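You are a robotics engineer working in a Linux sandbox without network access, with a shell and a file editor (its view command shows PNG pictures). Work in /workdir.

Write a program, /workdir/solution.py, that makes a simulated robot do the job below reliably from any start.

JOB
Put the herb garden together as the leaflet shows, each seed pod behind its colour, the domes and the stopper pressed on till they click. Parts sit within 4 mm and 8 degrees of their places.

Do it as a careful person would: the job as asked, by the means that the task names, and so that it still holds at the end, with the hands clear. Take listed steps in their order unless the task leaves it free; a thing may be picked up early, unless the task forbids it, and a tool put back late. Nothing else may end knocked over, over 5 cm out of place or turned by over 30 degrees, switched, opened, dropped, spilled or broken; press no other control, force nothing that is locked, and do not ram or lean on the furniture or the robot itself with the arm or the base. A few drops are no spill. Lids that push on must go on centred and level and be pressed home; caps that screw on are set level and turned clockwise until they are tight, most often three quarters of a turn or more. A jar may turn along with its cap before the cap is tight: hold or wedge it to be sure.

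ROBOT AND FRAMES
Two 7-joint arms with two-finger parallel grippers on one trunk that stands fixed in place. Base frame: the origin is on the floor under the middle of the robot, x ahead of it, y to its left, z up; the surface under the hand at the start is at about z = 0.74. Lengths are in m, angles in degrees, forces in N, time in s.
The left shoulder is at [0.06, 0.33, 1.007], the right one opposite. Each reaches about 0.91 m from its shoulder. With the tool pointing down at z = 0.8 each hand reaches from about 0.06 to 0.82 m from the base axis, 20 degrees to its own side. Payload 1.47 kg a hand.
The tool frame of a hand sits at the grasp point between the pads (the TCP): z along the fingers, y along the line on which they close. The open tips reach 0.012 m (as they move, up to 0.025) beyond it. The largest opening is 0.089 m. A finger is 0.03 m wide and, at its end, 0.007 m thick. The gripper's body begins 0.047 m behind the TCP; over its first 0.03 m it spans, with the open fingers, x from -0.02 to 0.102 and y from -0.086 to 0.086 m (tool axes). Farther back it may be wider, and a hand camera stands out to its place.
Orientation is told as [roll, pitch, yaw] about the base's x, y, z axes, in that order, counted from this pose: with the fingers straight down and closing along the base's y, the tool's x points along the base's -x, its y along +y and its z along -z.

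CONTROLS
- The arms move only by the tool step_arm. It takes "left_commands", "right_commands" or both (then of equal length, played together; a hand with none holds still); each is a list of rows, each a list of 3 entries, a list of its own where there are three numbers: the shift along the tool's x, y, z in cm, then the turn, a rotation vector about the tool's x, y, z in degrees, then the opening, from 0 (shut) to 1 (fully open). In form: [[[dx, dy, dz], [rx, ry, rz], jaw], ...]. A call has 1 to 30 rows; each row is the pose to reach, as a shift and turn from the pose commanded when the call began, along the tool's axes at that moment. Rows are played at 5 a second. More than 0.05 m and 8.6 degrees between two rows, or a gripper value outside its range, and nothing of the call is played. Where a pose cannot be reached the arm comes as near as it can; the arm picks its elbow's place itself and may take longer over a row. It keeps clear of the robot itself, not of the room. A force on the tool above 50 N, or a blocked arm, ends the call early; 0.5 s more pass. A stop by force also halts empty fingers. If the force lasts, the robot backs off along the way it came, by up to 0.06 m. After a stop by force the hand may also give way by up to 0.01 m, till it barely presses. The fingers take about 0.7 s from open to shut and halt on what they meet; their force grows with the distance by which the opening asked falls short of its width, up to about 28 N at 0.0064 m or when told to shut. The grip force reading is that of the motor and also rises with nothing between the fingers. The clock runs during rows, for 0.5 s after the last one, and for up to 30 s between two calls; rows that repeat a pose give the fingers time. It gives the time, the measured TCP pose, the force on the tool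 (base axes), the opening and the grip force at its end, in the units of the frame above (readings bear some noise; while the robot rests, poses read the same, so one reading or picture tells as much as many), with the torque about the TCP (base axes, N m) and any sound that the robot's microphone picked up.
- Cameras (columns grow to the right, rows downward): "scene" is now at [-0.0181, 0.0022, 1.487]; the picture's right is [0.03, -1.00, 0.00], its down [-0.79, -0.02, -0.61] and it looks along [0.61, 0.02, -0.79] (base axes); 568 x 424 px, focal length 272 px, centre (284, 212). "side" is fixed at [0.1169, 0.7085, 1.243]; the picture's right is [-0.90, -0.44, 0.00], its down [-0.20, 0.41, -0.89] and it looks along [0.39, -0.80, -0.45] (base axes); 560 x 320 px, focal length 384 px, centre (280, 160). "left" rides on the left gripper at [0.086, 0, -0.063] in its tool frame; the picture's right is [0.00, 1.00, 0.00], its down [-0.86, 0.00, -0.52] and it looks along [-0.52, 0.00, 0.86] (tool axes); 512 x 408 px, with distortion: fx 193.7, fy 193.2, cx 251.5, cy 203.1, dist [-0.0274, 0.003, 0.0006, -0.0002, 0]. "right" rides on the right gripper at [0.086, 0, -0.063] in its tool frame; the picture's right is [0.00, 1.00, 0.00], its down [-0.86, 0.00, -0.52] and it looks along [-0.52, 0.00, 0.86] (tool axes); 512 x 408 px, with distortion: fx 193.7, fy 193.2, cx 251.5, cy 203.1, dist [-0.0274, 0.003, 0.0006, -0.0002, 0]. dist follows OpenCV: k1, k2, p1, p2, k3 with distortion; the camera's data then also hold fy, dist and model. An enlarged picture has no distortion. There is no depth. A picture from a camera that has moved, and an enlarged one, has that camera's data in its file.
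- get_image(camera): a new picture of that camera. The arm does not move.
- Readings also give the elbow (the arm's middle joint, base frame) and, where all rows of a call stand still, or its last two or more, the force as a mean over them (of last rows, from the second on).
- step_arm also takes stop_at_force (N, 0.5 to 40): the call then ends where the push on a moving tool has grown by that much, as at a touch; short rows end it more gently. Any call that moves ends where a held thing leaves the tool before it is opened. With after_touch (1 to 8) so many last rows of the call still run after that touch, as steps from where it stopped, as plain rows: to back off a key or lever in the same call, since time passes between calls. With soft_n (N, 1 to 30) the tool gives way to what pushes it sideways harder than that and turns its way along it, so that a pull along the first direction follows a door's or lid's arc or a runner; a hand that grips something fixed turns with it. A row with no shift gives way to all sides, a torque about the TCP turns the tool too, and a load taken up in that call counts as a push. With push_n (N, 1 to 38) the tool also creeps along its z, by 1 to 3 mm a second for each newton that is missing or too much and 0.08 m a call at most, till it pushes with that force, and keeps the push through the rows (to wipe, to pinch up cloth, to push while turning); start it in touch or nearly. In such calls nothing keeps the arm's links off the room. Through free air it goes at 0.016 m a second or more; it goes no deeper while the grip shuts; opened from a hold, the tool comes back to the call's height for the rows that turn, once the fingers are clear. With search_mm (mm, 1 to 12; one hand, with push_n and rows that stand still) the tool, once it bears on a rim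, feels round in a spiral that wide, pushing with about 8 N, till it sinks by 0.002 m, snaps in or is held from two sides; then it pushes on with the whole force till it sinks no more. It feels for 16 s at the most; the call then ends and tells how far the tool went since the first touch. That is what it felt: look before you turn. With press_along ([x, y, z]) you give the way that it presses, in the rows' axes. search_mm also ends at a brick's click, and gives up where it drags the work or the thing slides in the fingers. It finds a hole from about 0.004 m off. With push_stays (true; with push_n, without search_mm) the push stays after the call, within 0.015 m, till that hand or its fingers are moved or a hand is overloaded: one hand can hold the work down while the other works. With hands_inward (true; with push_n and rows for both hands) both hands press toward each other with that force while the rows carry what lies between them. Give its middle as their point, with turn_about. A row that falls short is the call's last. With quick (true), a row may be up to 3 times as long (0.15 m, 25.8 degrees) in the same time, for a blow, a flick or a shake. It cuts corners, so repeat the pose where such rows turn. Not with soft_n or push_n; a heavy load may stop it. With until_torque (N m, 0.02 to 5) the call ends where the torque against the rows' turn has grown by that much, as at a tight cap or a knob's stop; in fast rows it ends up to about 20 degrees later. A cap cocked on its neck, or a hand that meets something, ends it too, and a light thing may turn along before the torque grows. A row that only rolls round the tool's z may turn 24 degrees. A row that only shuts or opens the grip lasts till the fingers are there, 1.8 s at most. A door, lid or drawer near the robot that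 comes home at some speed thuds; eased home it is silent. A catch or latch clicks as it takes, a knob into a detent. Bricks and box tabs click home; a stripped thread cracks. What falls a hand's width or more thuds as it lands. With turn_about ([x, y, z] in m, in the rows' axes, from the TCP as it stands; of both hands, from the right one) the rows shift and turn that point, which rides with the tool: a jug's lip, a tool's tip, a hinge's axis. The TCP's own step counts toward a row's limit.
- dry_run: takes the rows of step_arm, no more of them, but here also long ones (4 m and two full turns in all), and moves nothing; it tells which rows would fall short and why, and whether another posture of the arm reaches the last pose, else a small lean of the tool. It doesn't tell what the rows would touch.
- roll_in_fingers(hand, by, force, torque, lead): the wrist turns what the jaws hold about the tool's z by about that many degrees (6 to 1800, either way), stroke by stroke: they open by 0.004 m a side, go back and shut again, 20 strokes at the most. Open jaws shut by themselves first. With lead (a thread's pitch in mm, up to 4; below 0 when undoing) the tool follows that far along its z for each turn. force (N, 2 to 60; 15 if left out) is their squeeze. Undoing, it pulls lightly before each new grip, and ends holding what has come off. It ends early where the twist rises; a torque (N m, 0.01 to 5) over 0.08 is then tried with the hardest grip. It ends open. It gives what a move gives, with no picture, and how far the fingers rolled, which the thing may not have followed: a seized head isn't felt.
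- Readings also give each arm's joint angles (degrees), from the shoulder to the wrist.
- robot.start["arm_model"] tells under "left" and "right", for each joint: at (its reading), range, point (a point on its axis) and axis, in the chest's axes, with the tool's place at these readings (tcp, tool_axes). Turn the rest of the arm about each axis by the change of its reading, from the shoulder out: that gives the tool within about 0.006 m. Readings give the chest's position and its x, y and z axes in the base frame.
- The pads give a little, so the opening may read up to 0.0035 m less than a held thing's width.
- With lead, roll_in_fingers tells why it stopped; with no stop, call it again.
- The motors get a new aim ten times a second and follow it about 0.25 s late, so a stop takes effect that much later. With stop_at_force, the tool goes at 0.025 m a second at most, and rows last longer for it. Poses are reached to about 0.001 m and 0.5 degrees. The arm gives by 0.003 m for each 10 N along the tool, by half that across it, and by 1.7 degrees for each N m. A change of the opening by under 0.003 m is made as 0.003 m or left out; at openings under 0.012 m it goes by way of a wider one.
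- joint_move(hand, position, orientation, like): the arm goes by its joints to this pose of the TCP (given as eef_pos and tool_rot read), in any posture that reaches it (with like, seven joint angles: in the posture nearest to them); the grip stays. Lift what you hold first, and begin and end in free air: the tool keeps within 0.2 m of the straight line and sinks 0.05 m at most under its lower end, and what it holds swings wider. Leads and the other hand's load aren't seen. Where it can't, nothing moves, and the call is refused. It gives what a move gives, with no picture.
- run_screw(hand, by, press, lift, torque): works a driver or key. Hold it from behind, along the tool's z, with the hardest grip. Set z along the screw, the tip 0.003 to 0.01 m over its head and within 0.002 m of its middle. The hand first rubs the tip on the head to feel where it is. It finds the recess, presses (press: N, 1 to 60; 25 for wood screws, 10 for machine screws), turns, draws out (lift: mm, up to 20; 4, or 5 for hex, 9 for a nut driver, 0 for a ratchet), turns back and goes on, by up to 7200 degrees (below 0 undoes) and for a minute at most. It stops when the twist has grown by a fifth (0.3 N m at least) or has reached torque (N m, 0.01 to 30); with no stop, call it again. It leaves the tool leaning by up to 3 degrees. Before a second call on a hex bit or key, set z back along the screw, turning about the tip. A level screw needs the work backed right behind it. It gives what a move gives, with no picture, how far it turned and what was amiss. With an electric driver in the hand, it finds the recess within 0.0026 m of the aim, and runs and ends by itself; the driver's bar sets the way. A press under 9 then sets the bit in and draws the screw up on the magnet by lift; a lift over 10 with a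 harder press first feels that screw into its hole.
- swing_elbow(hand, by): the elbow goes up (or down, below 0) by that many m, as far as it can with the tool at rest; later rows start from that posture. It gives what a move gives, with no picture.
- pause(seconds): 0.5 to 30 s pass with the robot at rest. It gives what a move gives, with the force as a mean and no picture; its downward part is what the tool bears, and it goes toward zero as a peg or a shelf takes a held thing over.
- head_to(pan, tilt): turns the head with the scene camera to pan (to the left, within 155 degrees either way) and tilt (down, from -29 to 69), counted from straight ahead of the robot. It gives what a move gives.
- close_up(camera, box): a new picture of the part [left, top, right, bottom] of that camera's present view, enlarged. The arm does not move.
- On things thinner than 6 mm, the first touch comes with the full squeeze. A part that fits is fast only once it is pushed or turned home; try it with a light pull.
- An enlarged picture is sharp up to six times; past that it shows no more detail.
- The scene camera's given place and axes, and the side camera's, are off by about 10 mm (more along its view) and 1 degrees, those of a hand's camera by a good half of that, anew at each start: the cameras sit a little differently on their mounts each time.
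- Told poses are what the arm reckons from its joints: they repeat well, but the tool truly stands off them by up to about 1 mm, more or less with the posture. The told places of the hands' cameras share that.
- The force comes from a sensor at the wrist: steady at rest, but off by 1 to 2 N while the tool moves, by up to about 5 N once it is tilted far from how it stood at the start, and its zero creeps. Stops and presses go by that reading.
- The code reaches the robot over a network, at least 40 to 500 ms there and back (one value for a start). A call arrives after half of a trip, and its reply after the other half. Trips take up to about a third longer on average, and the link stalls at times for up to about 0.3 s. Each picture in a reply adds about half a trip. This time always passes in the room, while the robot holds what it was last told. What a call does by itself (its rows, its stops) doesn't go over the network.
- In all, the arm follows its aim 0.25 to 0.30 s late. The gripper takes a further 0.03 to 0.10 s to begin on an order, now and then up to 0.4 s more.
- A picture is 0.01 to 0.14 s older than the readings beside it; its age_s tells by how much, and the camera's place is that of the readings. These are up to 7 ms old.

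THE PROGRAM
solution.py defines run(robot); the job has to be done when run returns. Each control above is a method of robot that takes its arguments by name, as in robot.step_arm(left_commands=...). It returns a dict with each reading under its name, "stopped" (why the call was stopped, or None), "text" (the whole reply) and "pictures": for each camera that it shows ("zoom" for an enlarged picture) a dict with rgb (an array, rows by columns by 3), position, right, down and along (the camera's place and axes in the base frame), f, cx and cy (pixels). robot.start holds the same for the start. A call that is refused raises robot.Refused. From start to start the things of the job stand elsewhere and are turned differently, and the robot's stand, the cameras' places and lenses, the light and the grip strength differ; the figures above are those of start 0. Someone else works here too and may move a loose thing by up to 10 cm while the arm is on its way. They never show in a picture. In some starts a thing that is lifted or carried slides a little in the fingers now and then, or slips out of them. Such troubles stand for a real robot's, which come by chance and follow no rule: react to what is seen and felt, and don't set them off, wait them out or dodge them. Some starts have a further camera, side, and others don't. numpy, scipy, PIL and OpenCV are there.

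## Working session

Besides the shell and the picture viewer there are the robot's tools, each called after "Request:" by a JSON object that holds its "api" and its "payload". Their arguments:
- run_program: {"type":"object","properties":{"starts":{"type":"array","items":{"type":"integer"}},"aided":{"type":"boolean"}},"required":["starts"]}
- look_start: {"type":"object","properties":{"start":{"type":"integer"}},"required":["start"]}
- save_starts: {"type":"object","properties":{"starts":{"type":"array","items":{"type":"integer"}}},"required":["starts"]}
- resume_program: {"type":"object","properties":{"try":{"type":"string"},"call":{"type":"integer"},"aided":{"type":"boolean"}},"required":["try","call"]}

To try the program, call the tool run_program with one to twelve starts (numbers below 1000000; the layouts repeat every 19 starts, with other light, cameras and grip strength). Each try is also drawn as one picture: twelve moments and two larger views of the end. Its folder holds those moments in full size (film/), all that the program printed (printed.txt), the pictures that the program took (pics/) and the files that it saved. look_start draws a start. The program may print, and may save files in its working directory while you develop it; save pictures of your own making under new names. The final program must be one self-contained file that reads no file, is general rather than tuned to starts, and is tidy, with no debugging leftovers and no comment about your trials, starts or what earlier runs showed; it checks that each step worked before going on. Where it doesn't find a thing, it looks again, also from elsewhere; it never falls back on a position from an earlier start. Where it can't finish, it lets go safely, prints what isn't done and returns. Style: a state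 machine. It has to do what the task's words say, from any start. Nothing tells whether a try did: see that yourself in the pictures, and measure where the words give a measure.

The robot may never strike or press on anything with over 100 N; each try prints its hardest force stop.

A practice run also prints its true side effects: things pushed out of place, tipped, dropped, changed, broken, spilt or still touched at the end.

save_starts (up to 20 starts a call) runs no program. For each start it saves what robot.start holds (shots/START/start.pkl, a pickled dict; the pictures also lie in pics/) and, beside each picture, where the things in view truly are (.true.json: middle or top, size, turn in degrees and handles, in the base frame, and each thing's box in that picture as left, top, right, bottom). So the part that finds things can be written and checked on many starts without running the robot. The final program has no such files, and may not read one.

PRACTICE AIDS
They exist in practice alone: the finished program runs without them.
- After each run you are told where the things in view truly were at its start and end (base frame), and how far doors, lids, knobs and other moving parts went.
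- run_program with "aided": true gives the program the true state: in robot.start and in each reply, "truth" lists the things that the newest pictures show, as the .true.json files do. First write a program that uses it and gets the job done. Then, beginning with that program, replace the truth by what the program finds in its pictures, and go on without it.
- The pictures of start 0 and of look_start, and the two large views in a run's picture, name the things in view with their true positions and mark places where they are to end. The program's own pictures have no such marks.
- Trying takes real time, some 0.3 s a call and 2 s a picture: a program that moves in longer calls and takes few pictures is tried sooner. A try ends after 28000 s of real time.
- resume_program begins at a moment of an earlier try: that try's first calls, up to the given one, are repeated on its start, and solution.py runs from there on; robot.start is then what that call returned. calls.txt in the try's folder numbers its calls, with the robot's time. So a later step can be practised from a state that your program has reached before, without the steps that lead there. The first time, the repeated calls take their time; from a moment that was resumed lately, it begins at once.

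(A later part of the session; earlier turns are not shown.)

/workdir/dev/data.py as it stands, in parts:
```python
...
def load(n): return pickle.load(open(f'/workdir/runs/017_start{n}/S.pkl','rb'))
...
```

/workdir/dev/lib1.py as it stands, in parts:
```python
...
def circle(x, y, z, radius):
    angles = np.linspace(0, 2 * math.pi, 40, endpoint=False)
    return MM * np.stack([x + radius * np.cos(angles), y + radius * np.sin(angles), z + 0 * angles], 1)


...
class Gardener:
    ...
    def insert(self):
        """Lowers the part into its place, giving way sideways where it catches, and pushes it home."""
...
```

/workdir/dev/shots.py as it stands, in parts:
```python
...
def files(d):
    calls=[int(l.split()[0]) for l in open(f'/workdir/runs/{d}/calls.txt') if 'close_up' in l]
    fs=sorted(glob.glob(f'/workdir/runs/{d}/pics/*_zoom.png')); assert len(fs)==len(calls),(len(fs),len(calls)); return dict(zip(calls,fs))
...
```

Request:
{"api": "run_program", "payload": {"starts": [160,161,162,163,164,166,167,168]}}

```text
start 160: the program ran to its end; ended at 647 s after 423 calls; force stops 0; side effects: none; picture: runs/052_start160/film.png
truly, at the start (base frame, m): herb garden tank middle [0.559, -0.004, 0.775], turned 173.0 degrees; filter cartridge middle [0.643, 0.341, 0.77], turned -88.0 degrees; grow deck middle [0.536, 0.204, 0.76], turned 2.0 degrees; net basket middle [0.416, 0.333, 0.766], turned -88.0 degrees; basil seed pod middle [0.412, -0.446, 0.772], turned -82.0 degrees; net basket middle [0.492, 0.335, 0.766], turned -88.0 degrees; chive seed pod middle [0.395, -0.322, 0.772], turned -82.0 degrees; net basket middle [0.568, 0.338, 0.766], turned -88.0 degrees; thyme seed pod middle [0.404, -0.383, 0.772], turned -82.0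 degrees; lamp post middle [0.544, -0.51, 0.752], turned -82.0 degrees; grow lamp middle [0.562, -0.416, 0.761], turned -172.0 degrees; sprouting dome middle [0.643, -0.277, 0.761], turned 104.0 degrees; sprouting dome middle [0.56, -0.296, 0.761], turned -82.0 degrees; sprouting dome middle [0.471, -0.308, 0.761], turned -82.0 degrees; filler stopper middle [0.485, -0.464, 0.755], turned -82.0 degrees; brown parts tray middle [0.529, -0.399, 0.747], turned -82.0 degrees
truly, at the end (base frame, m): herb garden tank middle [0.568, -0.002, 0.775], turned 172.0 degrees; filter cartridge middle [0.604, -0.017, 0.773], turned -6.0 degrees; grow deck middle [0.569, 0.011, 0.818], turned 172.0 degrees; net basket middle [0.496, 0.032, 0.804], turned -126.0 degrees; basil seed pod middle [0.643, 0.01, 0.814], turned 15.0 degrees; net basket middle [0.644, 0.01, 0.804], turned -144.0 degrees; chive seed pod middle [0.57, 0.02, 0.814], turned -119.0 degrees; net basket middle [0.57, 0.02, 0.804], turned -96.0 degrees; thyme seed pod middle [0.496, 0.032, 0.814], turned -30.0 degrees; lamp post middle [0.559, -0.061, 0.865], turned 172.0 degrees; grow lamp middle [0.565, -0.015, 0.948], turned 172.0 degrees; sprouting dome middle [0.644, 0.01, 0.834], turned 125.0 degrees; sprouting dome middle [0.57, 0.02, 0.834], turned -60.0 degrees; sprouting dome middle [0.496, 0.032, 0.834], turned -45.0 degrees; filler stopper middle [0.454, -0.004, 0.817], turned 15.0 degrees; brown parts tray middle [0.529, -0.399, 0.747], turned -82.0 degrees
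The herb garden is put together.

start 161: the program ran to its end; ended at 741 s after 431 calls; force stops 0; side effects: none; picture: runs/052_start161/film.png
truly, at the start (base frame, m): herb garden tank middle [0.549, 0.069, 0.775], turned -16.0 degrees; filter cartridge middle [0.702, 0.443, 0.77], turned -90.0 degrees; grow deck middle [0.589, 0.311, 0.76], turned 0.0 degrees; net basket middle [0.475, 0.445, 0.766], turned -90.0 degrees; basil seed pod middle [0.467, -0.292, 0.772], turned -89.0 degrees; net basket middle [0.551, 0.444, 0.766], turned -90.0 degrees; chive seed pod middle [0.464, -0.167, 0.772], turned -89.0 degrees; net basket middle [0.627, 0.444, 0.766], turned -90.0 degrees; thyme seed pod middle [0.465, -0.229, 0.772], turned -89.0 degrees; lamp post middle [0.59, -0.372, 0.752], turned -89.0 degrees; grow lamp middle [0.618, -0.28, 0.761], turned -179.0 degrees; sprouting dome middle [0.708, -0.16, 0.761], turned -89.0 degrees; sprouting dome middle [0.631, -0.161, 0.761], turned -89.0 degrees; sprouting dome middle [0.558, -0.163, 0.761], turned -72.0 degrees; filler stopper middle [0.537, -0.319, 0.755], turned -89.0 degrees; brown parts tray middle [0.588, -0.26, 0.747], turned -89.0 degrees
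truly, at the end (base frame, m): herb garden tank middle [0.555, 0.072, 0.775], turned -16.0 degrees; filter cartridge middle [0.523, 0.09, 0.774], turned -107.0 degrees; grow deck middle [0.551, 0.059, 0.818], turned -16.0 degrees; net basket middle [0.476, 0.069, 0.804], turned -106.0 degrees; basil seed pod middle [0.475, 0.069, 0.814], turned -30.0 degrees; net basket middle [0.548, 0.049, 0.804], turned 180.0 degrees; chive seed pod middle [0.547, 0.05, 0.814], turned -90.0 degrees; net basket middle [0.62, 0.029, 0.804], turned -120.0 degrees; thyme seed pod middle [0.62, 0.029, 0.814], turned -59.0 degrees; lamp post middle [0.572, 0.129, 0.865], turned 164.0 degrees; grow lamp middle [0.559, 0.084, 0.948], turned -16.0 degrees; sprouting dome middle [0.62, 0.029, 0.834], turned -75.0 degrees; sprouting dome middle [0.476, 0.069, 0.834], turned -61.0 degrees; sprouting dome middle [0.548, 0.049, 0.834], turned -57.0 degrees; filler stopper middle [0.668, 0.058, 0.817], turned 15.0 degrees; brown parts tray middle [0.589, 0.366, 0.747], turned -90.0 degrees
The herb garden is put together.

start 162: the program ran to its end; ended at 714 s after 442 calls; force stops 0; side effects: none; picture: runs/052_start162/film.png
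truly, at the start (base frame, m): herb garden tank middle [0.524, -0.078, 0.775], turned 10.0 degrees; filter cartridge middle [0.642, 0.295, 0.77], turned -93.0 degrees; grow deck middle [0.523, 0.168, 0.76], turned -3.0 degrees; net basket middle [0.415, 0.307, 0.766], turned -93.0 degrees; basil seed pod middle [0.398, -0.417, 0.772], turned -89.0 degrees; net basket middle [0.491, 0.303, 0.766], turned -93.0 degrees; chive seed pod middle [0.395, -0.292, 0.772], turned -89.0 degrees; net basket middle [0.567, 0.299, 0.766], turned -93.0 degrees; thyme seed pod middle [0.396, -0.354, 0.772], turned -89.0 degrees; lamp post middle [0.522, -0.497, 0.752], turned -89.0 degrees; grow lamp middle [0.55, -0.405, 0.761], turned -179.0 degrees; sprouting dome middle [0.655, -0.301, 0.761], turned -3.0 degrees; sprouting dome middle [0.562, -0.286, 0.761], turned -89.0 degrees; sprouting dome middle [0.472, -0.288, 0.761], turned -89.0 degrees; filler stopper middle [0.468, -0.444, 0.755], turned -89.0 degrees; brown parts tray middle [0.519, -0.385, 0.747], turned -89.0 degrees
truly, at the end (base frame, m): herb garden tank middle [0.53, -0.076, 0.775], turned 10.0 degrees; filter cartridge middle [0.492, -0.074, 0.773], turned -143.0 degrees; grow deck middle [0.531, -0.089, 0.818], turned 10.0 degrees; net basket middle [0.607, -0.086, 0.804], turned -128.0 degrees; basil seed pod middle [0.458, -0.113, 0.814], turned -79.0 degrees; net basket middle [0.533, -0.1, 0.804], turned -144.0 degrees; chive seed pod middle [0.533, -0.1, 0.814], turned -64.0 degrees; net basket middle [0.458, -0.112, 0.804], turned -171.0 degrees; thyme seed pod middle [0.607, -0.087, 0.814], turned -63.0 degrees; lamp post middle [0.52, -0.018, 0.865], turned 10.0 degrees; grow lamp middle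 [0.528, -0.064, 0.948], turned 10.0 degrees; sprouting dome middle [0.607, -0.086, 0.834], turned 22.0 degrees; sprouting dome middle [0.458, -0.112, 0.834], turned -64.0 degrees; sprouting dome middle [0.533, -0.1, 0.834], turned -64.0 degrees; filler stopper middle [0.636, -0.039, 0.817], turned -94.0 degrees; brown parts tray middle [0.519, -0.385, 0.747], turned -89.0 degrees
thyme basket: the part is not where it was
The herb garden is put together.

start 163: the program ran to its end; ended at 645 s after 415 calls; force stops 0; side effects: none; picture: runs/052_start163/film.png
truly, at the start (base frame, m): herb garden tank middle [0.508, 0.042, 0.775], turned 142.0 degrees; filter cartridge middle [0.619, 0.428, 0.77], turned -88.0 degrees; grow deck middle [0.511, 0.292, 0.76], turned 2.0 degrees; net basket middle [0.392, 0.421, 0.766], turned -88.0 degrees; basil seed pod middle [0.406, -0.306, 0.772], turned -90.0 degrees; net basket middle [0.468, 0.424, 0.766], turned -88.0 degrees; chive seed pod middle [0.405, -0.181, 0.772], turned -90.0 degrees; net basket middle [0.544, 0.426, 0.766], turned -88.0 degrees; thyme seed pod middle [0.406, -0.243, 0.772], turned -90.0 degrees; lamp post middle [0.528, -0.387, 0.752], turned -90.0 degrees; grow lamp middle [0.558, -0.296, 0.761], turned -180.0 degrees; sprouting dome middle [0.649, -0.177, 0.761], turned -90.0 degrees; sprouting dome middle [0.572, -0.177, 0.761], turned -90.0 degrees; sprouting dome middle [0.463, -0.181, 0.761], turned -24.0 degrees; filler stopper middle [0.476, -0.334, 0.755], turned -90.0 degrees; brown parts tray middle [0.51, 0.347, 0.747], turned -88.0 degrees
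truly, at the end (base frame, m): herb garden tank middle [0.512, 0.043, 0.775], turned 141.0 degrees; filter cartridge middle [0.537, 0.012, 0.773], turned -37.0 degrees; grow deck middle [0.521, 0.053, 0.818], turned 142.0 degrees; net basket middle [0.468, 0.108, 0.804], turned -129.0 degrees; basil seed pod middle [0.584, 0.015, 0.814], turned -53.0 degrees; net basket middle [0.585, 0.014, 0.804], turned -128.0 degrees; chive seed pod middle [0.527, 0.062, 0.814], turned -98.0 degrees; net basket middle [0.527, 0.061, 0.804], turned -126.0 degrees; thyme seed pod middle [0.468, 0.107, 0.814], turned -52.0 degrees; lamp post middle [0.476, -0.003, 0.865], turned 141.0 degrees; grow lamp middle [0.504, 0.033, 0.948], turned 141.0 degrees; sprouting dome middle [0.468, 0.108, 0.834], turned -53.0 degrees; sprouting dome middle [0.527, 0.061, 0.834], turned -69.0 degrees; sprouting dome middle [0.585, 0.014, 0.834], turned -19.0 degrees; filler stopper middle [0.414, 0.098, 0.817], turned -7.0 degrees; brown parts tray middle [0.51, 0.347, 0.747], turned -88.0 degrees
The herb garden is put together.

start 164: the program ran to its end; ended at 723 s after 441 calls; force stops 0; side effects: none; picture: runs/052_start164/film.png
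truly, at the start (base frame, m): herb garden tank middle [0.522, 0.006, 0.775], turned 9.0 degrees; filter cartridge middle [0.634, 0.384, 0.77], turned -87.0 degrees; grow deck middle [0.528, 0.246, 0.76], turned 3.0 degrees; net basket middle [0.407, 0.373, 0.766], turned -87.0 degrees; basil seed pod middle [0.384, -0.291, 0.772], turned -90.0 degrees; net basket middle [0.483, 0.377, 0.766], turned -87.0 degrees; chive seed pod middle [0.384, -0.166, 0.772], turned -90.0 degrees; net basket middle [0.559, 0.38, 0.766], turned -87.0 degrees; thyme seed pod middle [0.384, -0.228, 0.772], turned -90.0 degrees; lamp post middle [0.506, -0.373, 0.752], turned -90.0 degrees; grow lamp middle [0.536, -0.282, 0.761], turned 180.0 degrees; sprouting dome middle [0.628, -0.164, 0.761], turned -90.0 degrees; sprouting dome middle [0.551, -0.163, 0.761], turned -90.0 degrees; sprouting dome middle [0.461, -0.163, 0.761], turned -90.0 degrees; filler stopper middle [0.454, -0.319, 0.755], turned -90.0 degrees; brown parts tray middle [0.506, -0.261, 0.747], turned -90.0 degrees
truly, at the end (base frame, m): herb garden tank middle [0.53, 0.01, 0.775], turned 10.0 degrees; filter cartridge middle [0.493, 0.012, 0.774], turned -153.0 degrees; grow deck middle [0.532, -0.004, 0.818], turned 10.0 degrees; net basket middle [0.607, -0.001, 0.804], turned -126.0 degrees; basil seed pod middle [0.46, -0.027, 0.814], turned -66.0 degrees; net basket middle [0.459, -0.026, 0.804], turned -170.0 degrees; chive seed pod middle [0.532, -0.013, 0.814], turned -67.0 degrees; net basket middle [0.533, -0.014, 0.804], turned -126.0 degrees; thyme seed pod middle [0.607, -0.002, 0.814], turned -66.0 degrees; lamp post middle [0.521, 0.068, 0.865], turned -170.0 degrees; grow lamp middle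 [0.53, 0.023, 0.948], turned 10.0 degrees; sprouting dome middle [0.607, -0.001, 0.834], turned -81.0 degrees; sprouting dome middle [0.533, -0.014, 0.834], turned -66.0 degrees; sprouting dome middle [0.459, -0.026, 0.834], turned -81.0 degrees; filler stopper middle [0.637, 0.046, 0.817], turned -111.0 degrees; brown parts tray middle [0.526, 0.301, 0.747], turned -87.0 degrees
The herb garden is put together.

start 166: the program ran to its end; ended at 940 s after 501 calls; force stops 0; side effects: none; picture: runs/052_start166/film.png
truly, at the start (base frame, m): herb garden tank middle [0.665, 0.029, 0.775], turned -162.0 degrees; filter cartridge middle [0.735, 0.431, 0.77], turned -87.0 degrees; grow deck middle [0.63, 0.292, 0.76], turned 3.0 degrees; net basket middle [0.508, 0.418, 0.766], turned -87.0 degrees; basil seed pod middle [0.491, -0.283, 0.772], turned -94.0 degrees; net basket middle [0.584, 0.423, 0.766], turned -87.0 degrees; chive seed pod middle [0.499, -0.158, 0.772], turned -94.0 degrees; net basket middle [0.66, 0.427, 0.766], turned -87.0 degrees; thyme seed pod middle [0.495, -0.22, 0.772], turned -94.0 degrees; lamp post middle [0.607, -0.373, 0.752], turned -94.0 degrees; grow lamp middle [0.643, -0.284, 0.761], turned 176.0 degrees; sprouting dome middle [0.743, -0.172, 0.761], turned -94.0 degrees; sprouting dome middle [0.666, -0.166, 0.761], turned -94.0 degrees; sprouting dome middle [0.576, -0.16, 0.761], turned -94.0 degrees; filler stopper middle [0.559, -0.315, 0.755], turned -94.0 degrees; brown parts tray middle [0.615, -0.261, 0.747], turned -94.0 degrees
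truly, at the end (base frame, m): herb garden tank middle [0.674, 0.029, 0.775], turned -162.0 degrees; filter cartridge middle [0.713, 0.032, 0.773], turned -159.0 degrees; grow deck middle [0.669, 0.041, 0.818], turned -162.0 degrees; net basket middle [0.666, 0.05, 0.804], turned -125.0 degrees; basil seed pod middle [0.739, 0.073, 0.814], turned -55.0 degrees; net basket middle [0.739, 0.074, 0.804], turned -129.0 degrees; chive seed pod middle [0.666, 0.05, 0.814], turned -76.0 degrees; net basket middle [0.595, 0.028, 0.804], turned -97.0 degrees; thyme seed pod middle [0.594, 0.028, 0.814], turned -75.0 degrees; lamp post middle [0.692, -0.027, 0.865], turned -162.0 degrees; grow lamp middle [0.678, 0.018, 0.948], turned -162.0 degrees; sprouting dome middle [0.666, 0.05, 0.834], turned -76.0 degrees; sprouting dome middle [0.595, 0.028, 0.834], turned -75.0 degrees; sprouting dome middle [0.739, 0.074, 0.834], turned -72.0 degrees; filler stopper middle [0.572, -0.022, 0.817], turned 44.0 degrees
post: the part slipped out of the fingers
post: the fingers met something on their way down
lamp: there is no clear way for the right hand
lamp: there is no clear way for the right hand
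The herb garden is put together.

start 167: the program ran to its end; ended at 775 s after 466 calls; force stops 0; side effects: none; picture: runs/052_start167/film.png
truly, at the start (base frame, m): herb garden tank middle [0.602, -0.02, 0.775], turned 17.0 degrees; filter cartridge middle [0.682, 0.427, 0.77], turned -86.0 degrees; grow deck middle [0.579, 0.287, 0.76], turned 4.0 degrees; net basket middle [0.456, 0.413, 0.766], turned -86.0 degrees; basil seed pod middle [0.47, -0.329, 0.772], turned -88.0 degrees; net basket middle [0.532, 0.418, 0.766], turned -86.0 degrees; chive seed pod middle [0.466, -0.204, 0.772], turned -88.0 degrees; net basket middle [0.608, 0.422, 0.766], turned -86.0 degrees; thyme seed pod middle [0.468, -0.266, 0.772], turned -88.0 degrees; lamp post middle [0.595, -0.407, 0.752], turned -88.0 degrees; grow lamp middle [0.622, -0.315, 0.761], turned -178.0 degrees; sprouting dome middle [0.728, -0.21, 0.761], turned 76.0 degrees; sprouting dome middle [0.614, -0.191, 0.761], turned -115.0 degrees; sprouting dome middle [0.528, -0.218, 0.761], turned 78.0 degrees; filler stopper middle [0.541, -0.355, 0.755], turned -88.0 degrees; brown parts tray middle [0.591, -0.295, 0.747], turned -88.0 degrees
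truly, at the end (base frame, m): herb garden tank middle [0.609, -0.015, 0.775], turned 17.0 degrees; filter cartridge middle [0.572, -0.018, 0.773], turned -159.0 degrees; grow deck middle [0.613, -0.028, 0.818], turned 17.0 degrees; net basket middle [0.544, -0.06, 0.804], turned -163.0 degrees; basil seed pod middle [0.544, -0.061, 0.814], turned -70.0 degrees; net basket middle [0.615, -0.038, 0.804], turned -147.0 degrees; chive seed pod middle [0.614, -0.037, 0.814], turned -71.0 degrees; net basket middle [0.687, -0.016, 0.804], turned -131.0 degrees; thyme seed pod middle [0.686, -0.016, 0.814], turned -71.0 degrees; lamp post middle [0.592, 0.041, 0.865], turned -163.0 degrees; grow lamp middle [0.606, -0.003, 0.948], turned 17.0 degrees; sprouting dome middle [0.687, -0.016, 0.834], turned 94.0 degrees; sprouting dome middle [0.544, -0.06, 0.834], turned -98.0 degrees; sprouting dome middle [0.615, -0.038, 0.834], turned 96.0 degrees; filler stopper middle [0.711, 0.034, 0.817], turned -103.0 degrees; brown parts tray middle [0.576, 0.342, 0.747], turned -86.0 degrees
filter: the fingers met something on their way down
The herb garden is put together.

start 168: the program ran to its end; ended at 829 s after 476 calls; force stops 0; side effects: none; picture: runs/052_start168/film.png
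truly, at the start (base frame, m): herb garden tank middle [0.531, 0.058, 0.775], turned -174.0 degrees; filter cartridge middle [0.635, 0.401, 0.77], turned -88.0 degrees; grow deck middle [0.529, 0.264, 0.76], turned 2.0 degrees; net basket middle [0.409, 0.393, 0.766], turned -88.0 degrees; basil seed pod middle [0.385, -0.299, 0.772], turned -92.0 degrees; net basket middle [0.485, 0.396, 0.766], turned -88.0 degrees; chive seed pod middle [0.389, -0.174, 0.772], turned -92.0 degrees; net basket middle [0.561, 0.398, 0.766], turned -88.0 degrees; thyme seed pod middle [0.387, -0.236, 0.772], turned -92.0 degrees; lamp post middle [0.504, -0.386, 0.752], turned -92.0 degrees; grow lamp middle [0.537, -0.295, 0.761], turned 178.0 degrees; sprouting dome middle [0.633, -0.18, 0.761], turned -92.0 degrees; sprouting dome middle [0.556, -0.177, 0.761], turned -92.0 degrees; sprouting dome middle [0.466, -0.174, 0.761], turned -92.0 degrees; filler stopper middle [0.454, -0.33, 0.755], turned -92.0 degrees; brown parts tray middle [0.507, -0.274, 0.747], turned -92.0 degrees
truly, at the end (base frame, m): herb garden tank middle [0.533, 0.014, 0.775], turned 174.0 degrees; filter cartridge middle [0.57, 0.001, 0.773], turned -153.0 degrees; grow deck middle [0.534, 0.026, 0.818], turned 174.0 degrees; net basket middle [0.459, 0.044, 0.804], turned -123.0 degrees; basil seed pod middle [0.608, 0.029, 0.814], turned -82.0 degrees; net basket middle [0.609, 0.029, 0.804], turned 175.0 degrees; chive seed pod middle [0.533, 0.035, 0.814], turned -83.0 degrees; net basket middle [0.534, 0.036, 0.804], turned -123.0 degrees; thyme seed pod middle [0.46, 0.044, 0.814], turned -68.0 degrees; lamp post middle [0.527, -0.045, 0.865], turned 174.0 degrees; grow lamp middle [0.532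, 0.001, 0.948], turned 174.0 degrees; sprouting dome middle [0.534, 0.036, 0.834], turned -67.0 degrees; sprouting dome middle [0.459, 0.044, 0.834], turned -68.0 degrees; sprouting dome middle [0.609, 0.029, 0.834], turned -68.0 degrees; filler stopper middle [0.419, 0.007, 0.817], turned -129.0 degrees; brown parts tray middle [0.526, 0.319, 0.747], turned -88.0 degrees
deck: the tank is not where it was
deck: the tank is not where it was
The herb garden is put together.
```

```bash
cd /workdir; md5sum solution.py dev/core.py; ls; ls tries 2>/dev/null | tail -20; wc -l solution.py
```

```text
f0edf2f869031e2bb80095b5d7bb2ecf  solution.py
f0edf2f869031e2bb80095b5d7bb2ecf  dev/core.py
__pycache__
dev
ov.py
ov.txt
pics
runs
shots
solution.py
start0
1799 solution.py
```

```bash
cd /workdir; cat dev/shots.py
```

```text
"""shots.py RUN:call,call,... (one row each) -> /tmp/m.png, by the calls' numbers in calls.txt"""
import sys,glob,cv2,numpy as np
def files(d):
    calls=[int(l.split()[0]) for l in open(f'/workdir/runs/{d}/calls.txt') if 'close_up' in l]
    fs=sorted(glob.glob(f'/workdir/runs/{d}/pics/*_zoom.png')); assert len(fs)==len(calls),(len(fs),len(calls)); return dict(zip(calls,fs))
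if __name__=='__main__':
    rows=[]
    for a in sys.argv[1:]:
        d,ns=a.split(':'); F=files(d); out=[]
        for n in map(int,ns.split(',')):
            i=cv2.resize(cv2.imread(F[n]),(375,299),interpolation=cv2.INTER_AREA); cv2.putText(i,f'{d[-3:]}:{n}',(4,18),0,0.6,(0,255,255),2); out.append(i)
        rows.append(np.hstack(out))
    cv2.imwrite('/tmp/m.png',np.vstack(rows))
```

```bash
cd /workdir/runs/052_start168; ls; cat printed.txt; sed -n 60,150p calls.txt | cut -c1-200
```

```text
calls.txt
film
film.png
pics
printed.txt
solution.py
deck: the tank is not where it was
deck: the tank is not where it was
The herb garden is put together.
60 105.1 s close_up
61 138.1 s joint_move
62 139.9 s step_arm
63 140.2 s close_up
64 141.5 s step_arm
65 145.7 s step_arm
66 145.9 s close_up
67 148.0 s step_arm
68 149.8 s step_arm
69 151.1 s step_arm
70 152.7 s step_arm
71 155.1 s joint_move
72 157.5 s step_arm
73 157.7 s close_up
74 159.0 s step_arm
75 160.6 s step_arm
76 160.9 s close_up
77 162.8 s step_arm
78 163.1 s close_up
79 164.8 s step_arm
80 166.2 s step_arm
81 169.0 s step_arm
82 171.4 s step_arm
83 172.9 s step_arm
84 174.7 s step_arm
85 174.9 s close_up
86 176.5 s step_arm
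87 177.9 s step_arm
88 179.8 s step_arm
89 182.5 s step_arm
90 184.9 s step_arm
91 185.9 s step_arm
92 187.6 s step_arm
93 187.9 s close_up
94 192.0 s joint_move
95 193.6 s step_arm
96 193.9 s close_up
97 195.3 s step_arm
98 198.6 s step_arm
99 198.8 s close_up
100 201.0 s step_arm
101 202.8 s step_arm
102 204.0 s step_arm
103 205.6 s step_arm
104 209.5 s joint_move
105 210.9 s step_arm
106 211.2 s close_up
107 212.9 s step_arm
108 214.3 s joint_move
109 215.7 s step_arm
110 216.0 s close_up
111 218.6 s step_arm
112 222.1 s joint_move
113 224.6 s step_arm
114 227.2 s step_arm
115 228.6 s step_arm
116 230.4 s step_arm
117 232.5 s joint_move
118 234.3 s step_arm
119 234.6 s close_up
120 237.0 s joint_move
121 238.5 s step_arm
122 238.8 s close_up
123 241.3 s joint_move
124 243.5 s step_arm
125 243.8 s close_up
126 246.5 s joint_move
127 247.8 s step_arm
128 248.1 s close_up
129 250.2 s joint_move
130 251.6 s step_arm
131 253.5 s joint_move
132 254.9 s step_arm
133 255.2 s close_up
134 257.8 s joint_move
135 259.2 s step_arm
136 259.5 s close_up
137 262.0 s joint_move
138 264.2 s step_arm
139 264.5 s close_up
140 267.8 s joint_move
141 269.9 s step_arm
142 270.2 s close_up
143 284.8 s joint_move
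144 286.3 s step_arm
145 289.1 s joint_move
146 291.9 s step_arm
147 292.1 s close_up
148 293.6 s step_arm
149 296.8 s step_arm
150 297.1 s close_up
```

```bash
cd /workdir; python3 dev/shots.py 052_start168:85,93,96,99 052_start168:106,110,119,122 052_start168:125,128,133,136; ls runs/052_start168/film
```

```text
00_0s.png
01_28s.png
02_69s.png
03_93s.png
04_146s.png
05_185s.png
06_262s.png
07_337s.png
08_425s.png
09_525s.png
10_720s.png
11_829s.png
```

View /tmp/m.png

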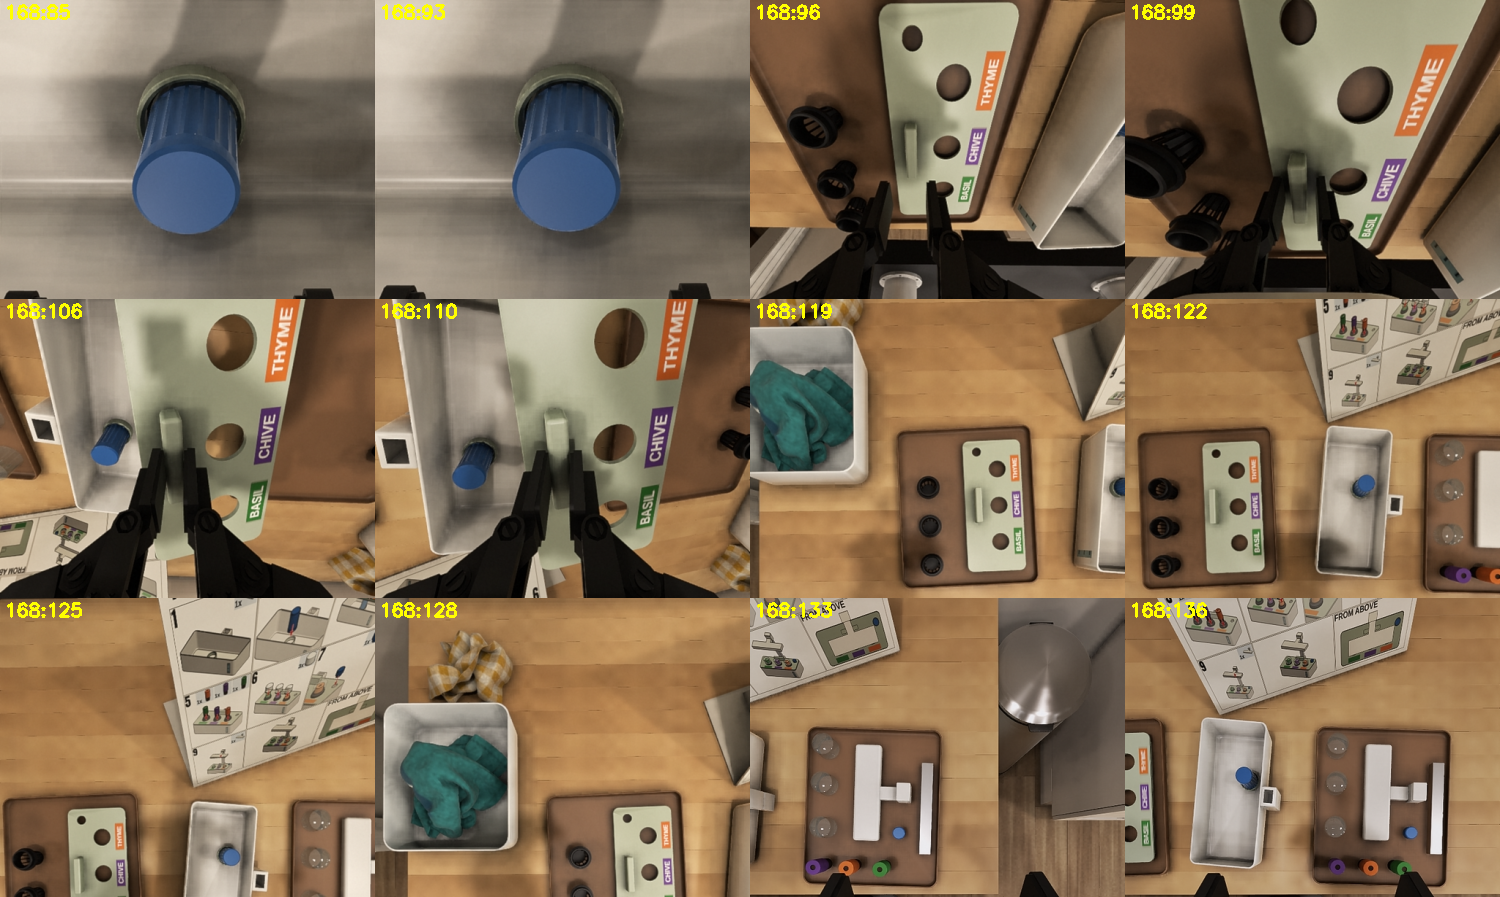

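```bash
cd /workdir; grep close_up runs/052_start168/calls.txt | head -30 | tr '\n' ';'; echo; sed -n 1,60p runs/052_start168/calls.txt | cut -c1-60 | tr '\n' ';'; ls runs/052_start168/pics | head -80 | tr '\n' ' '
```

```text
5 10.2 s close_up;8 14.4 s close_up;11 24.8 s close_up;14 29.6 s close_up;17 33.3 s close_up;20 37.5 s close_up;23 41.5 s close_up;28 53.9 s close_up;31 58.0 s close_up;34 64.7 s close_up;37 69.6 s close_up;40 73.2 s close_up;43 77.5 s close_up;46 81.5 s close_up;49 89.1 s close_up;52 93.2 s close_up;57 100.9 s close_up;60 105.1 s close_up;63 140.2 s close_up;66 145.9 s close_up;73 157.7 s close_up;76 160.9 s close_up;78 163.1 s close_up;85 174.9 s close_up;93 187.9 s close_up;96 193.9 s close_up;99 198.8 s close_up;106 211.2 s close_up;110 216.0 s close_up;119 234.6 s close_up;
1 3.5 s joint_move;2 4.9 s step_arm;3 8.5 s joint_move;4 9.9 s step_arm;5 10.2 s close_up;6 12.8 s joint_move;7 14.1 s step_arm;8 14.4 s close_up;9 22.6 s joint_move;10 24.6 s step_arm;11 24.8 s close_up;12 28.0 s joint_move;13 29.4 s step_arm;14 29.6 s close_up;15 31.6 s joint_move;16 33.0 s step_arm;17 33.3 s close_up;18 35.9 s joint_move;19 37.2 s step_arm;20 37.5 s close_up;21 39.9 s joint_move;22 41.3 s step_arm;23 41.5 s close_up;24 49.0 s joint_move;25 50.4 s step_arm;26 52.2 s joint_move;27 53.6 s step_arm;28 53.9 s close_up;29 56.4 s joint_move;30 57.7 s step_arm;31 58.0 s close_up;32 63.0 s joint_move;33 64.5 s step_arm;34 64.7 s close_up;35 67.9 s joint_move;36 69.3 s step_arm;37 69.6 s close_up;38 71.6 s joint_move;39 73.0 s step_arm;40 73.2 s close_up;41 75.8 s joint_move;42 77.2 s step_arm;43 77.5 s close_up;44 79.8 s joint_move;45 81.2 s step_arm;46 81.5 s close_up;47 87.4 s joint_move;48 88.8 s step_arm;49 89.1 s close_up;50 91.6 s joint_move;51 93.0 s step_arm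;52 93.2 s close_up;53 95.8 s joint_move;54 97.2 s step_arm;55 99.0 s joint_move;56 100.6 s step_arm;57 100.9 s close_up;58 103.5 s joint_move;59 104.9 s step_arm;60 105.1 s close_up;000_left.json 000_left.png 000_right.json 000_right.png 000_scene.json 000_scene.png 000_side.json 000_side.png 006_zoom.json 006_zoom.png 010_zoom.json 010_zoom.png 014_zoom.json 014_zoom.png 018_zoom.json 018_zoom.png 022_zoom.json 022_zoom.png 025_zoom.json 025_zoom.png 029_zoom.json 029_zoom.png 035_zoom.json 035_zoom.png 039_zoom.json 039_zoom.png 043_zoom.json 043_zoom.png 047_zoom.json 047_zoom.png 050_zoom.json 050_zoom.png 054_zoom.json 054_zoom.png 058_zoom.json 058_zoom.png 062_zoom.json 062_zoom.png 066_zoom.json 066_zoom.png 072_zoom.json 072_zoom.png 076_zoom.json 076_zoom.png 080_zoom.json 080_zoom.png 084_zoom.json 084_zoom.png 092_zoom.json 092_zoom.png 095_zoom.json 095_zoom.png 097_zoom.json 097_zoom.png 106_zoom.json 106_zoom.png 115_zoom.json 115_zoom.png 118_zoom.json 118_zoom.png 122_zoom.json 122_zoom.png 130_zoom.json 130_zoom.png 134_zoom.json 134_zoom.png 145_zoom.json 145_zoom.png 148_zoom.json 148_zoom.png 151_zoom.json 151_zoom.png 155_zoom.json 155_zoom.png 160_zoom.json 160_zoom.png 163_zoom.json 163_zoom.png 167_zoom.json 167_zoom.png 
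```

View /workdir/runs/052_start168/film.png

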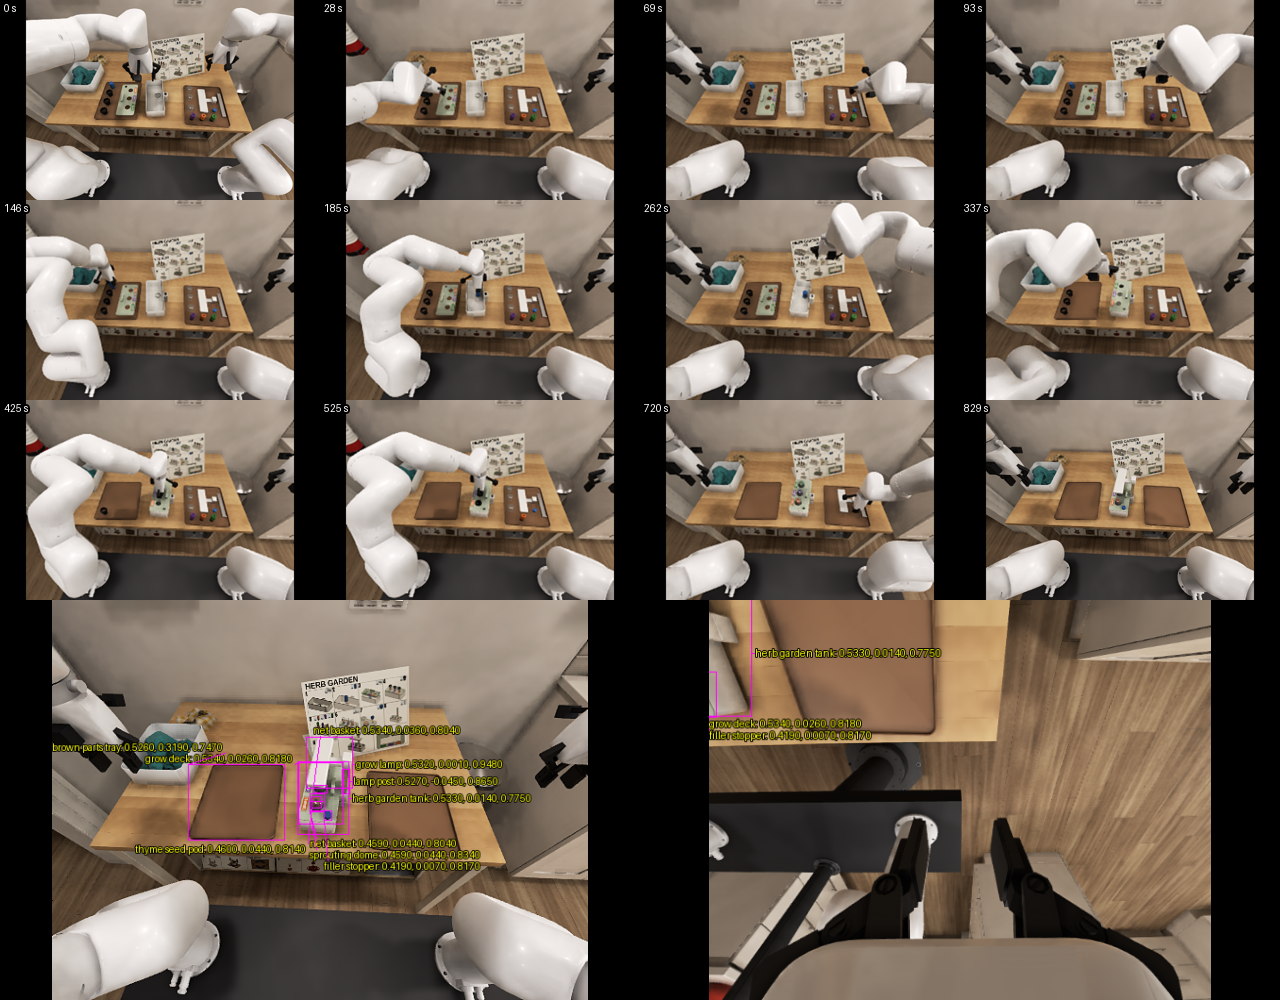

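```bash
cd /workdir; cat runs/052_start168/pics/118_zoom.json; cat > /tmp/p168.py <<'E'
import sys,json,cv2,numpy as np
sys.path.insert(0,'/workdir/dev')
from shots import files
F=files('052_start168')
def outline(x,y,yaw):
    a=np.radians(yaw); 
    R=np.array([[np.cos(a),-np.sin(a)],[np.sin(a),np.cos(a)]])
    return R,np.array([x,y])
out=[]
for n in (60,93,96,99,106,110):
    f=F[n]; im=cv2.imread(f); j=json.load(open(f[:-4]+'.json'))
    p=np.array(j['position']); r=np.array(j['right']); d=np.array(j['down']); al=np.array(j['along'])
    for (x,y,yaw),c in (((0.531,0.058,-174),(0,255,0)),((0.533,0.014,174),(0,0,255))):
        # long axis along base x (+yaw), socket on -y side
        a=np.radians(yaw+180); R=np.array([[np.cos(a),-np.sin(a)],[np.sin(a),np.cos(a)]])
        P=np.array([[-.135,-.059],[.135,-.059],[.135,.059],[-.135,.059]])+[0,.0137]
        P=np.vstack([np.linspace(P[i],P[(i+1)%4],30) for i in range(4)])
        W=np.c_[P@R.T+[x,y],np.full(len(P),0.81)]
        q=W-p; z=q@al; u=j['cx']+j['f']*(q@r)/z; v=j['cy']+j['f']*(q@d)/z
        for uu,vv,zz in zip(u,v,z):
            if zz>0.01 and abs(uu)<5000 and abs(vv)<5000: cv2.circle(im,(int(uu),int(vv)),3,c,-1)
    im=cv2.resize(im,(500,398)); cv2.putText(im,str(n),(4,20),0,0.7,(0,255,255),2); out.append(im)
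cv2.imwrite('/tmp/m.png',np.vstack([np.hstack(out[:3]),np.hstack(out[3:])]))
E
python3 /tmp/p168.py
```

```text
{"position": [0.612, 0.3024, 0.9201], "right": [0.0385, -0.9992, 0.0023], "down": [-0.8567, -0.0318, 0.5149], "along": [-0.5144, -0.0218, -0.8572], "f": 197.4, "cx": 229.9, "cy": 207.7, "age_s": 0.11}
```

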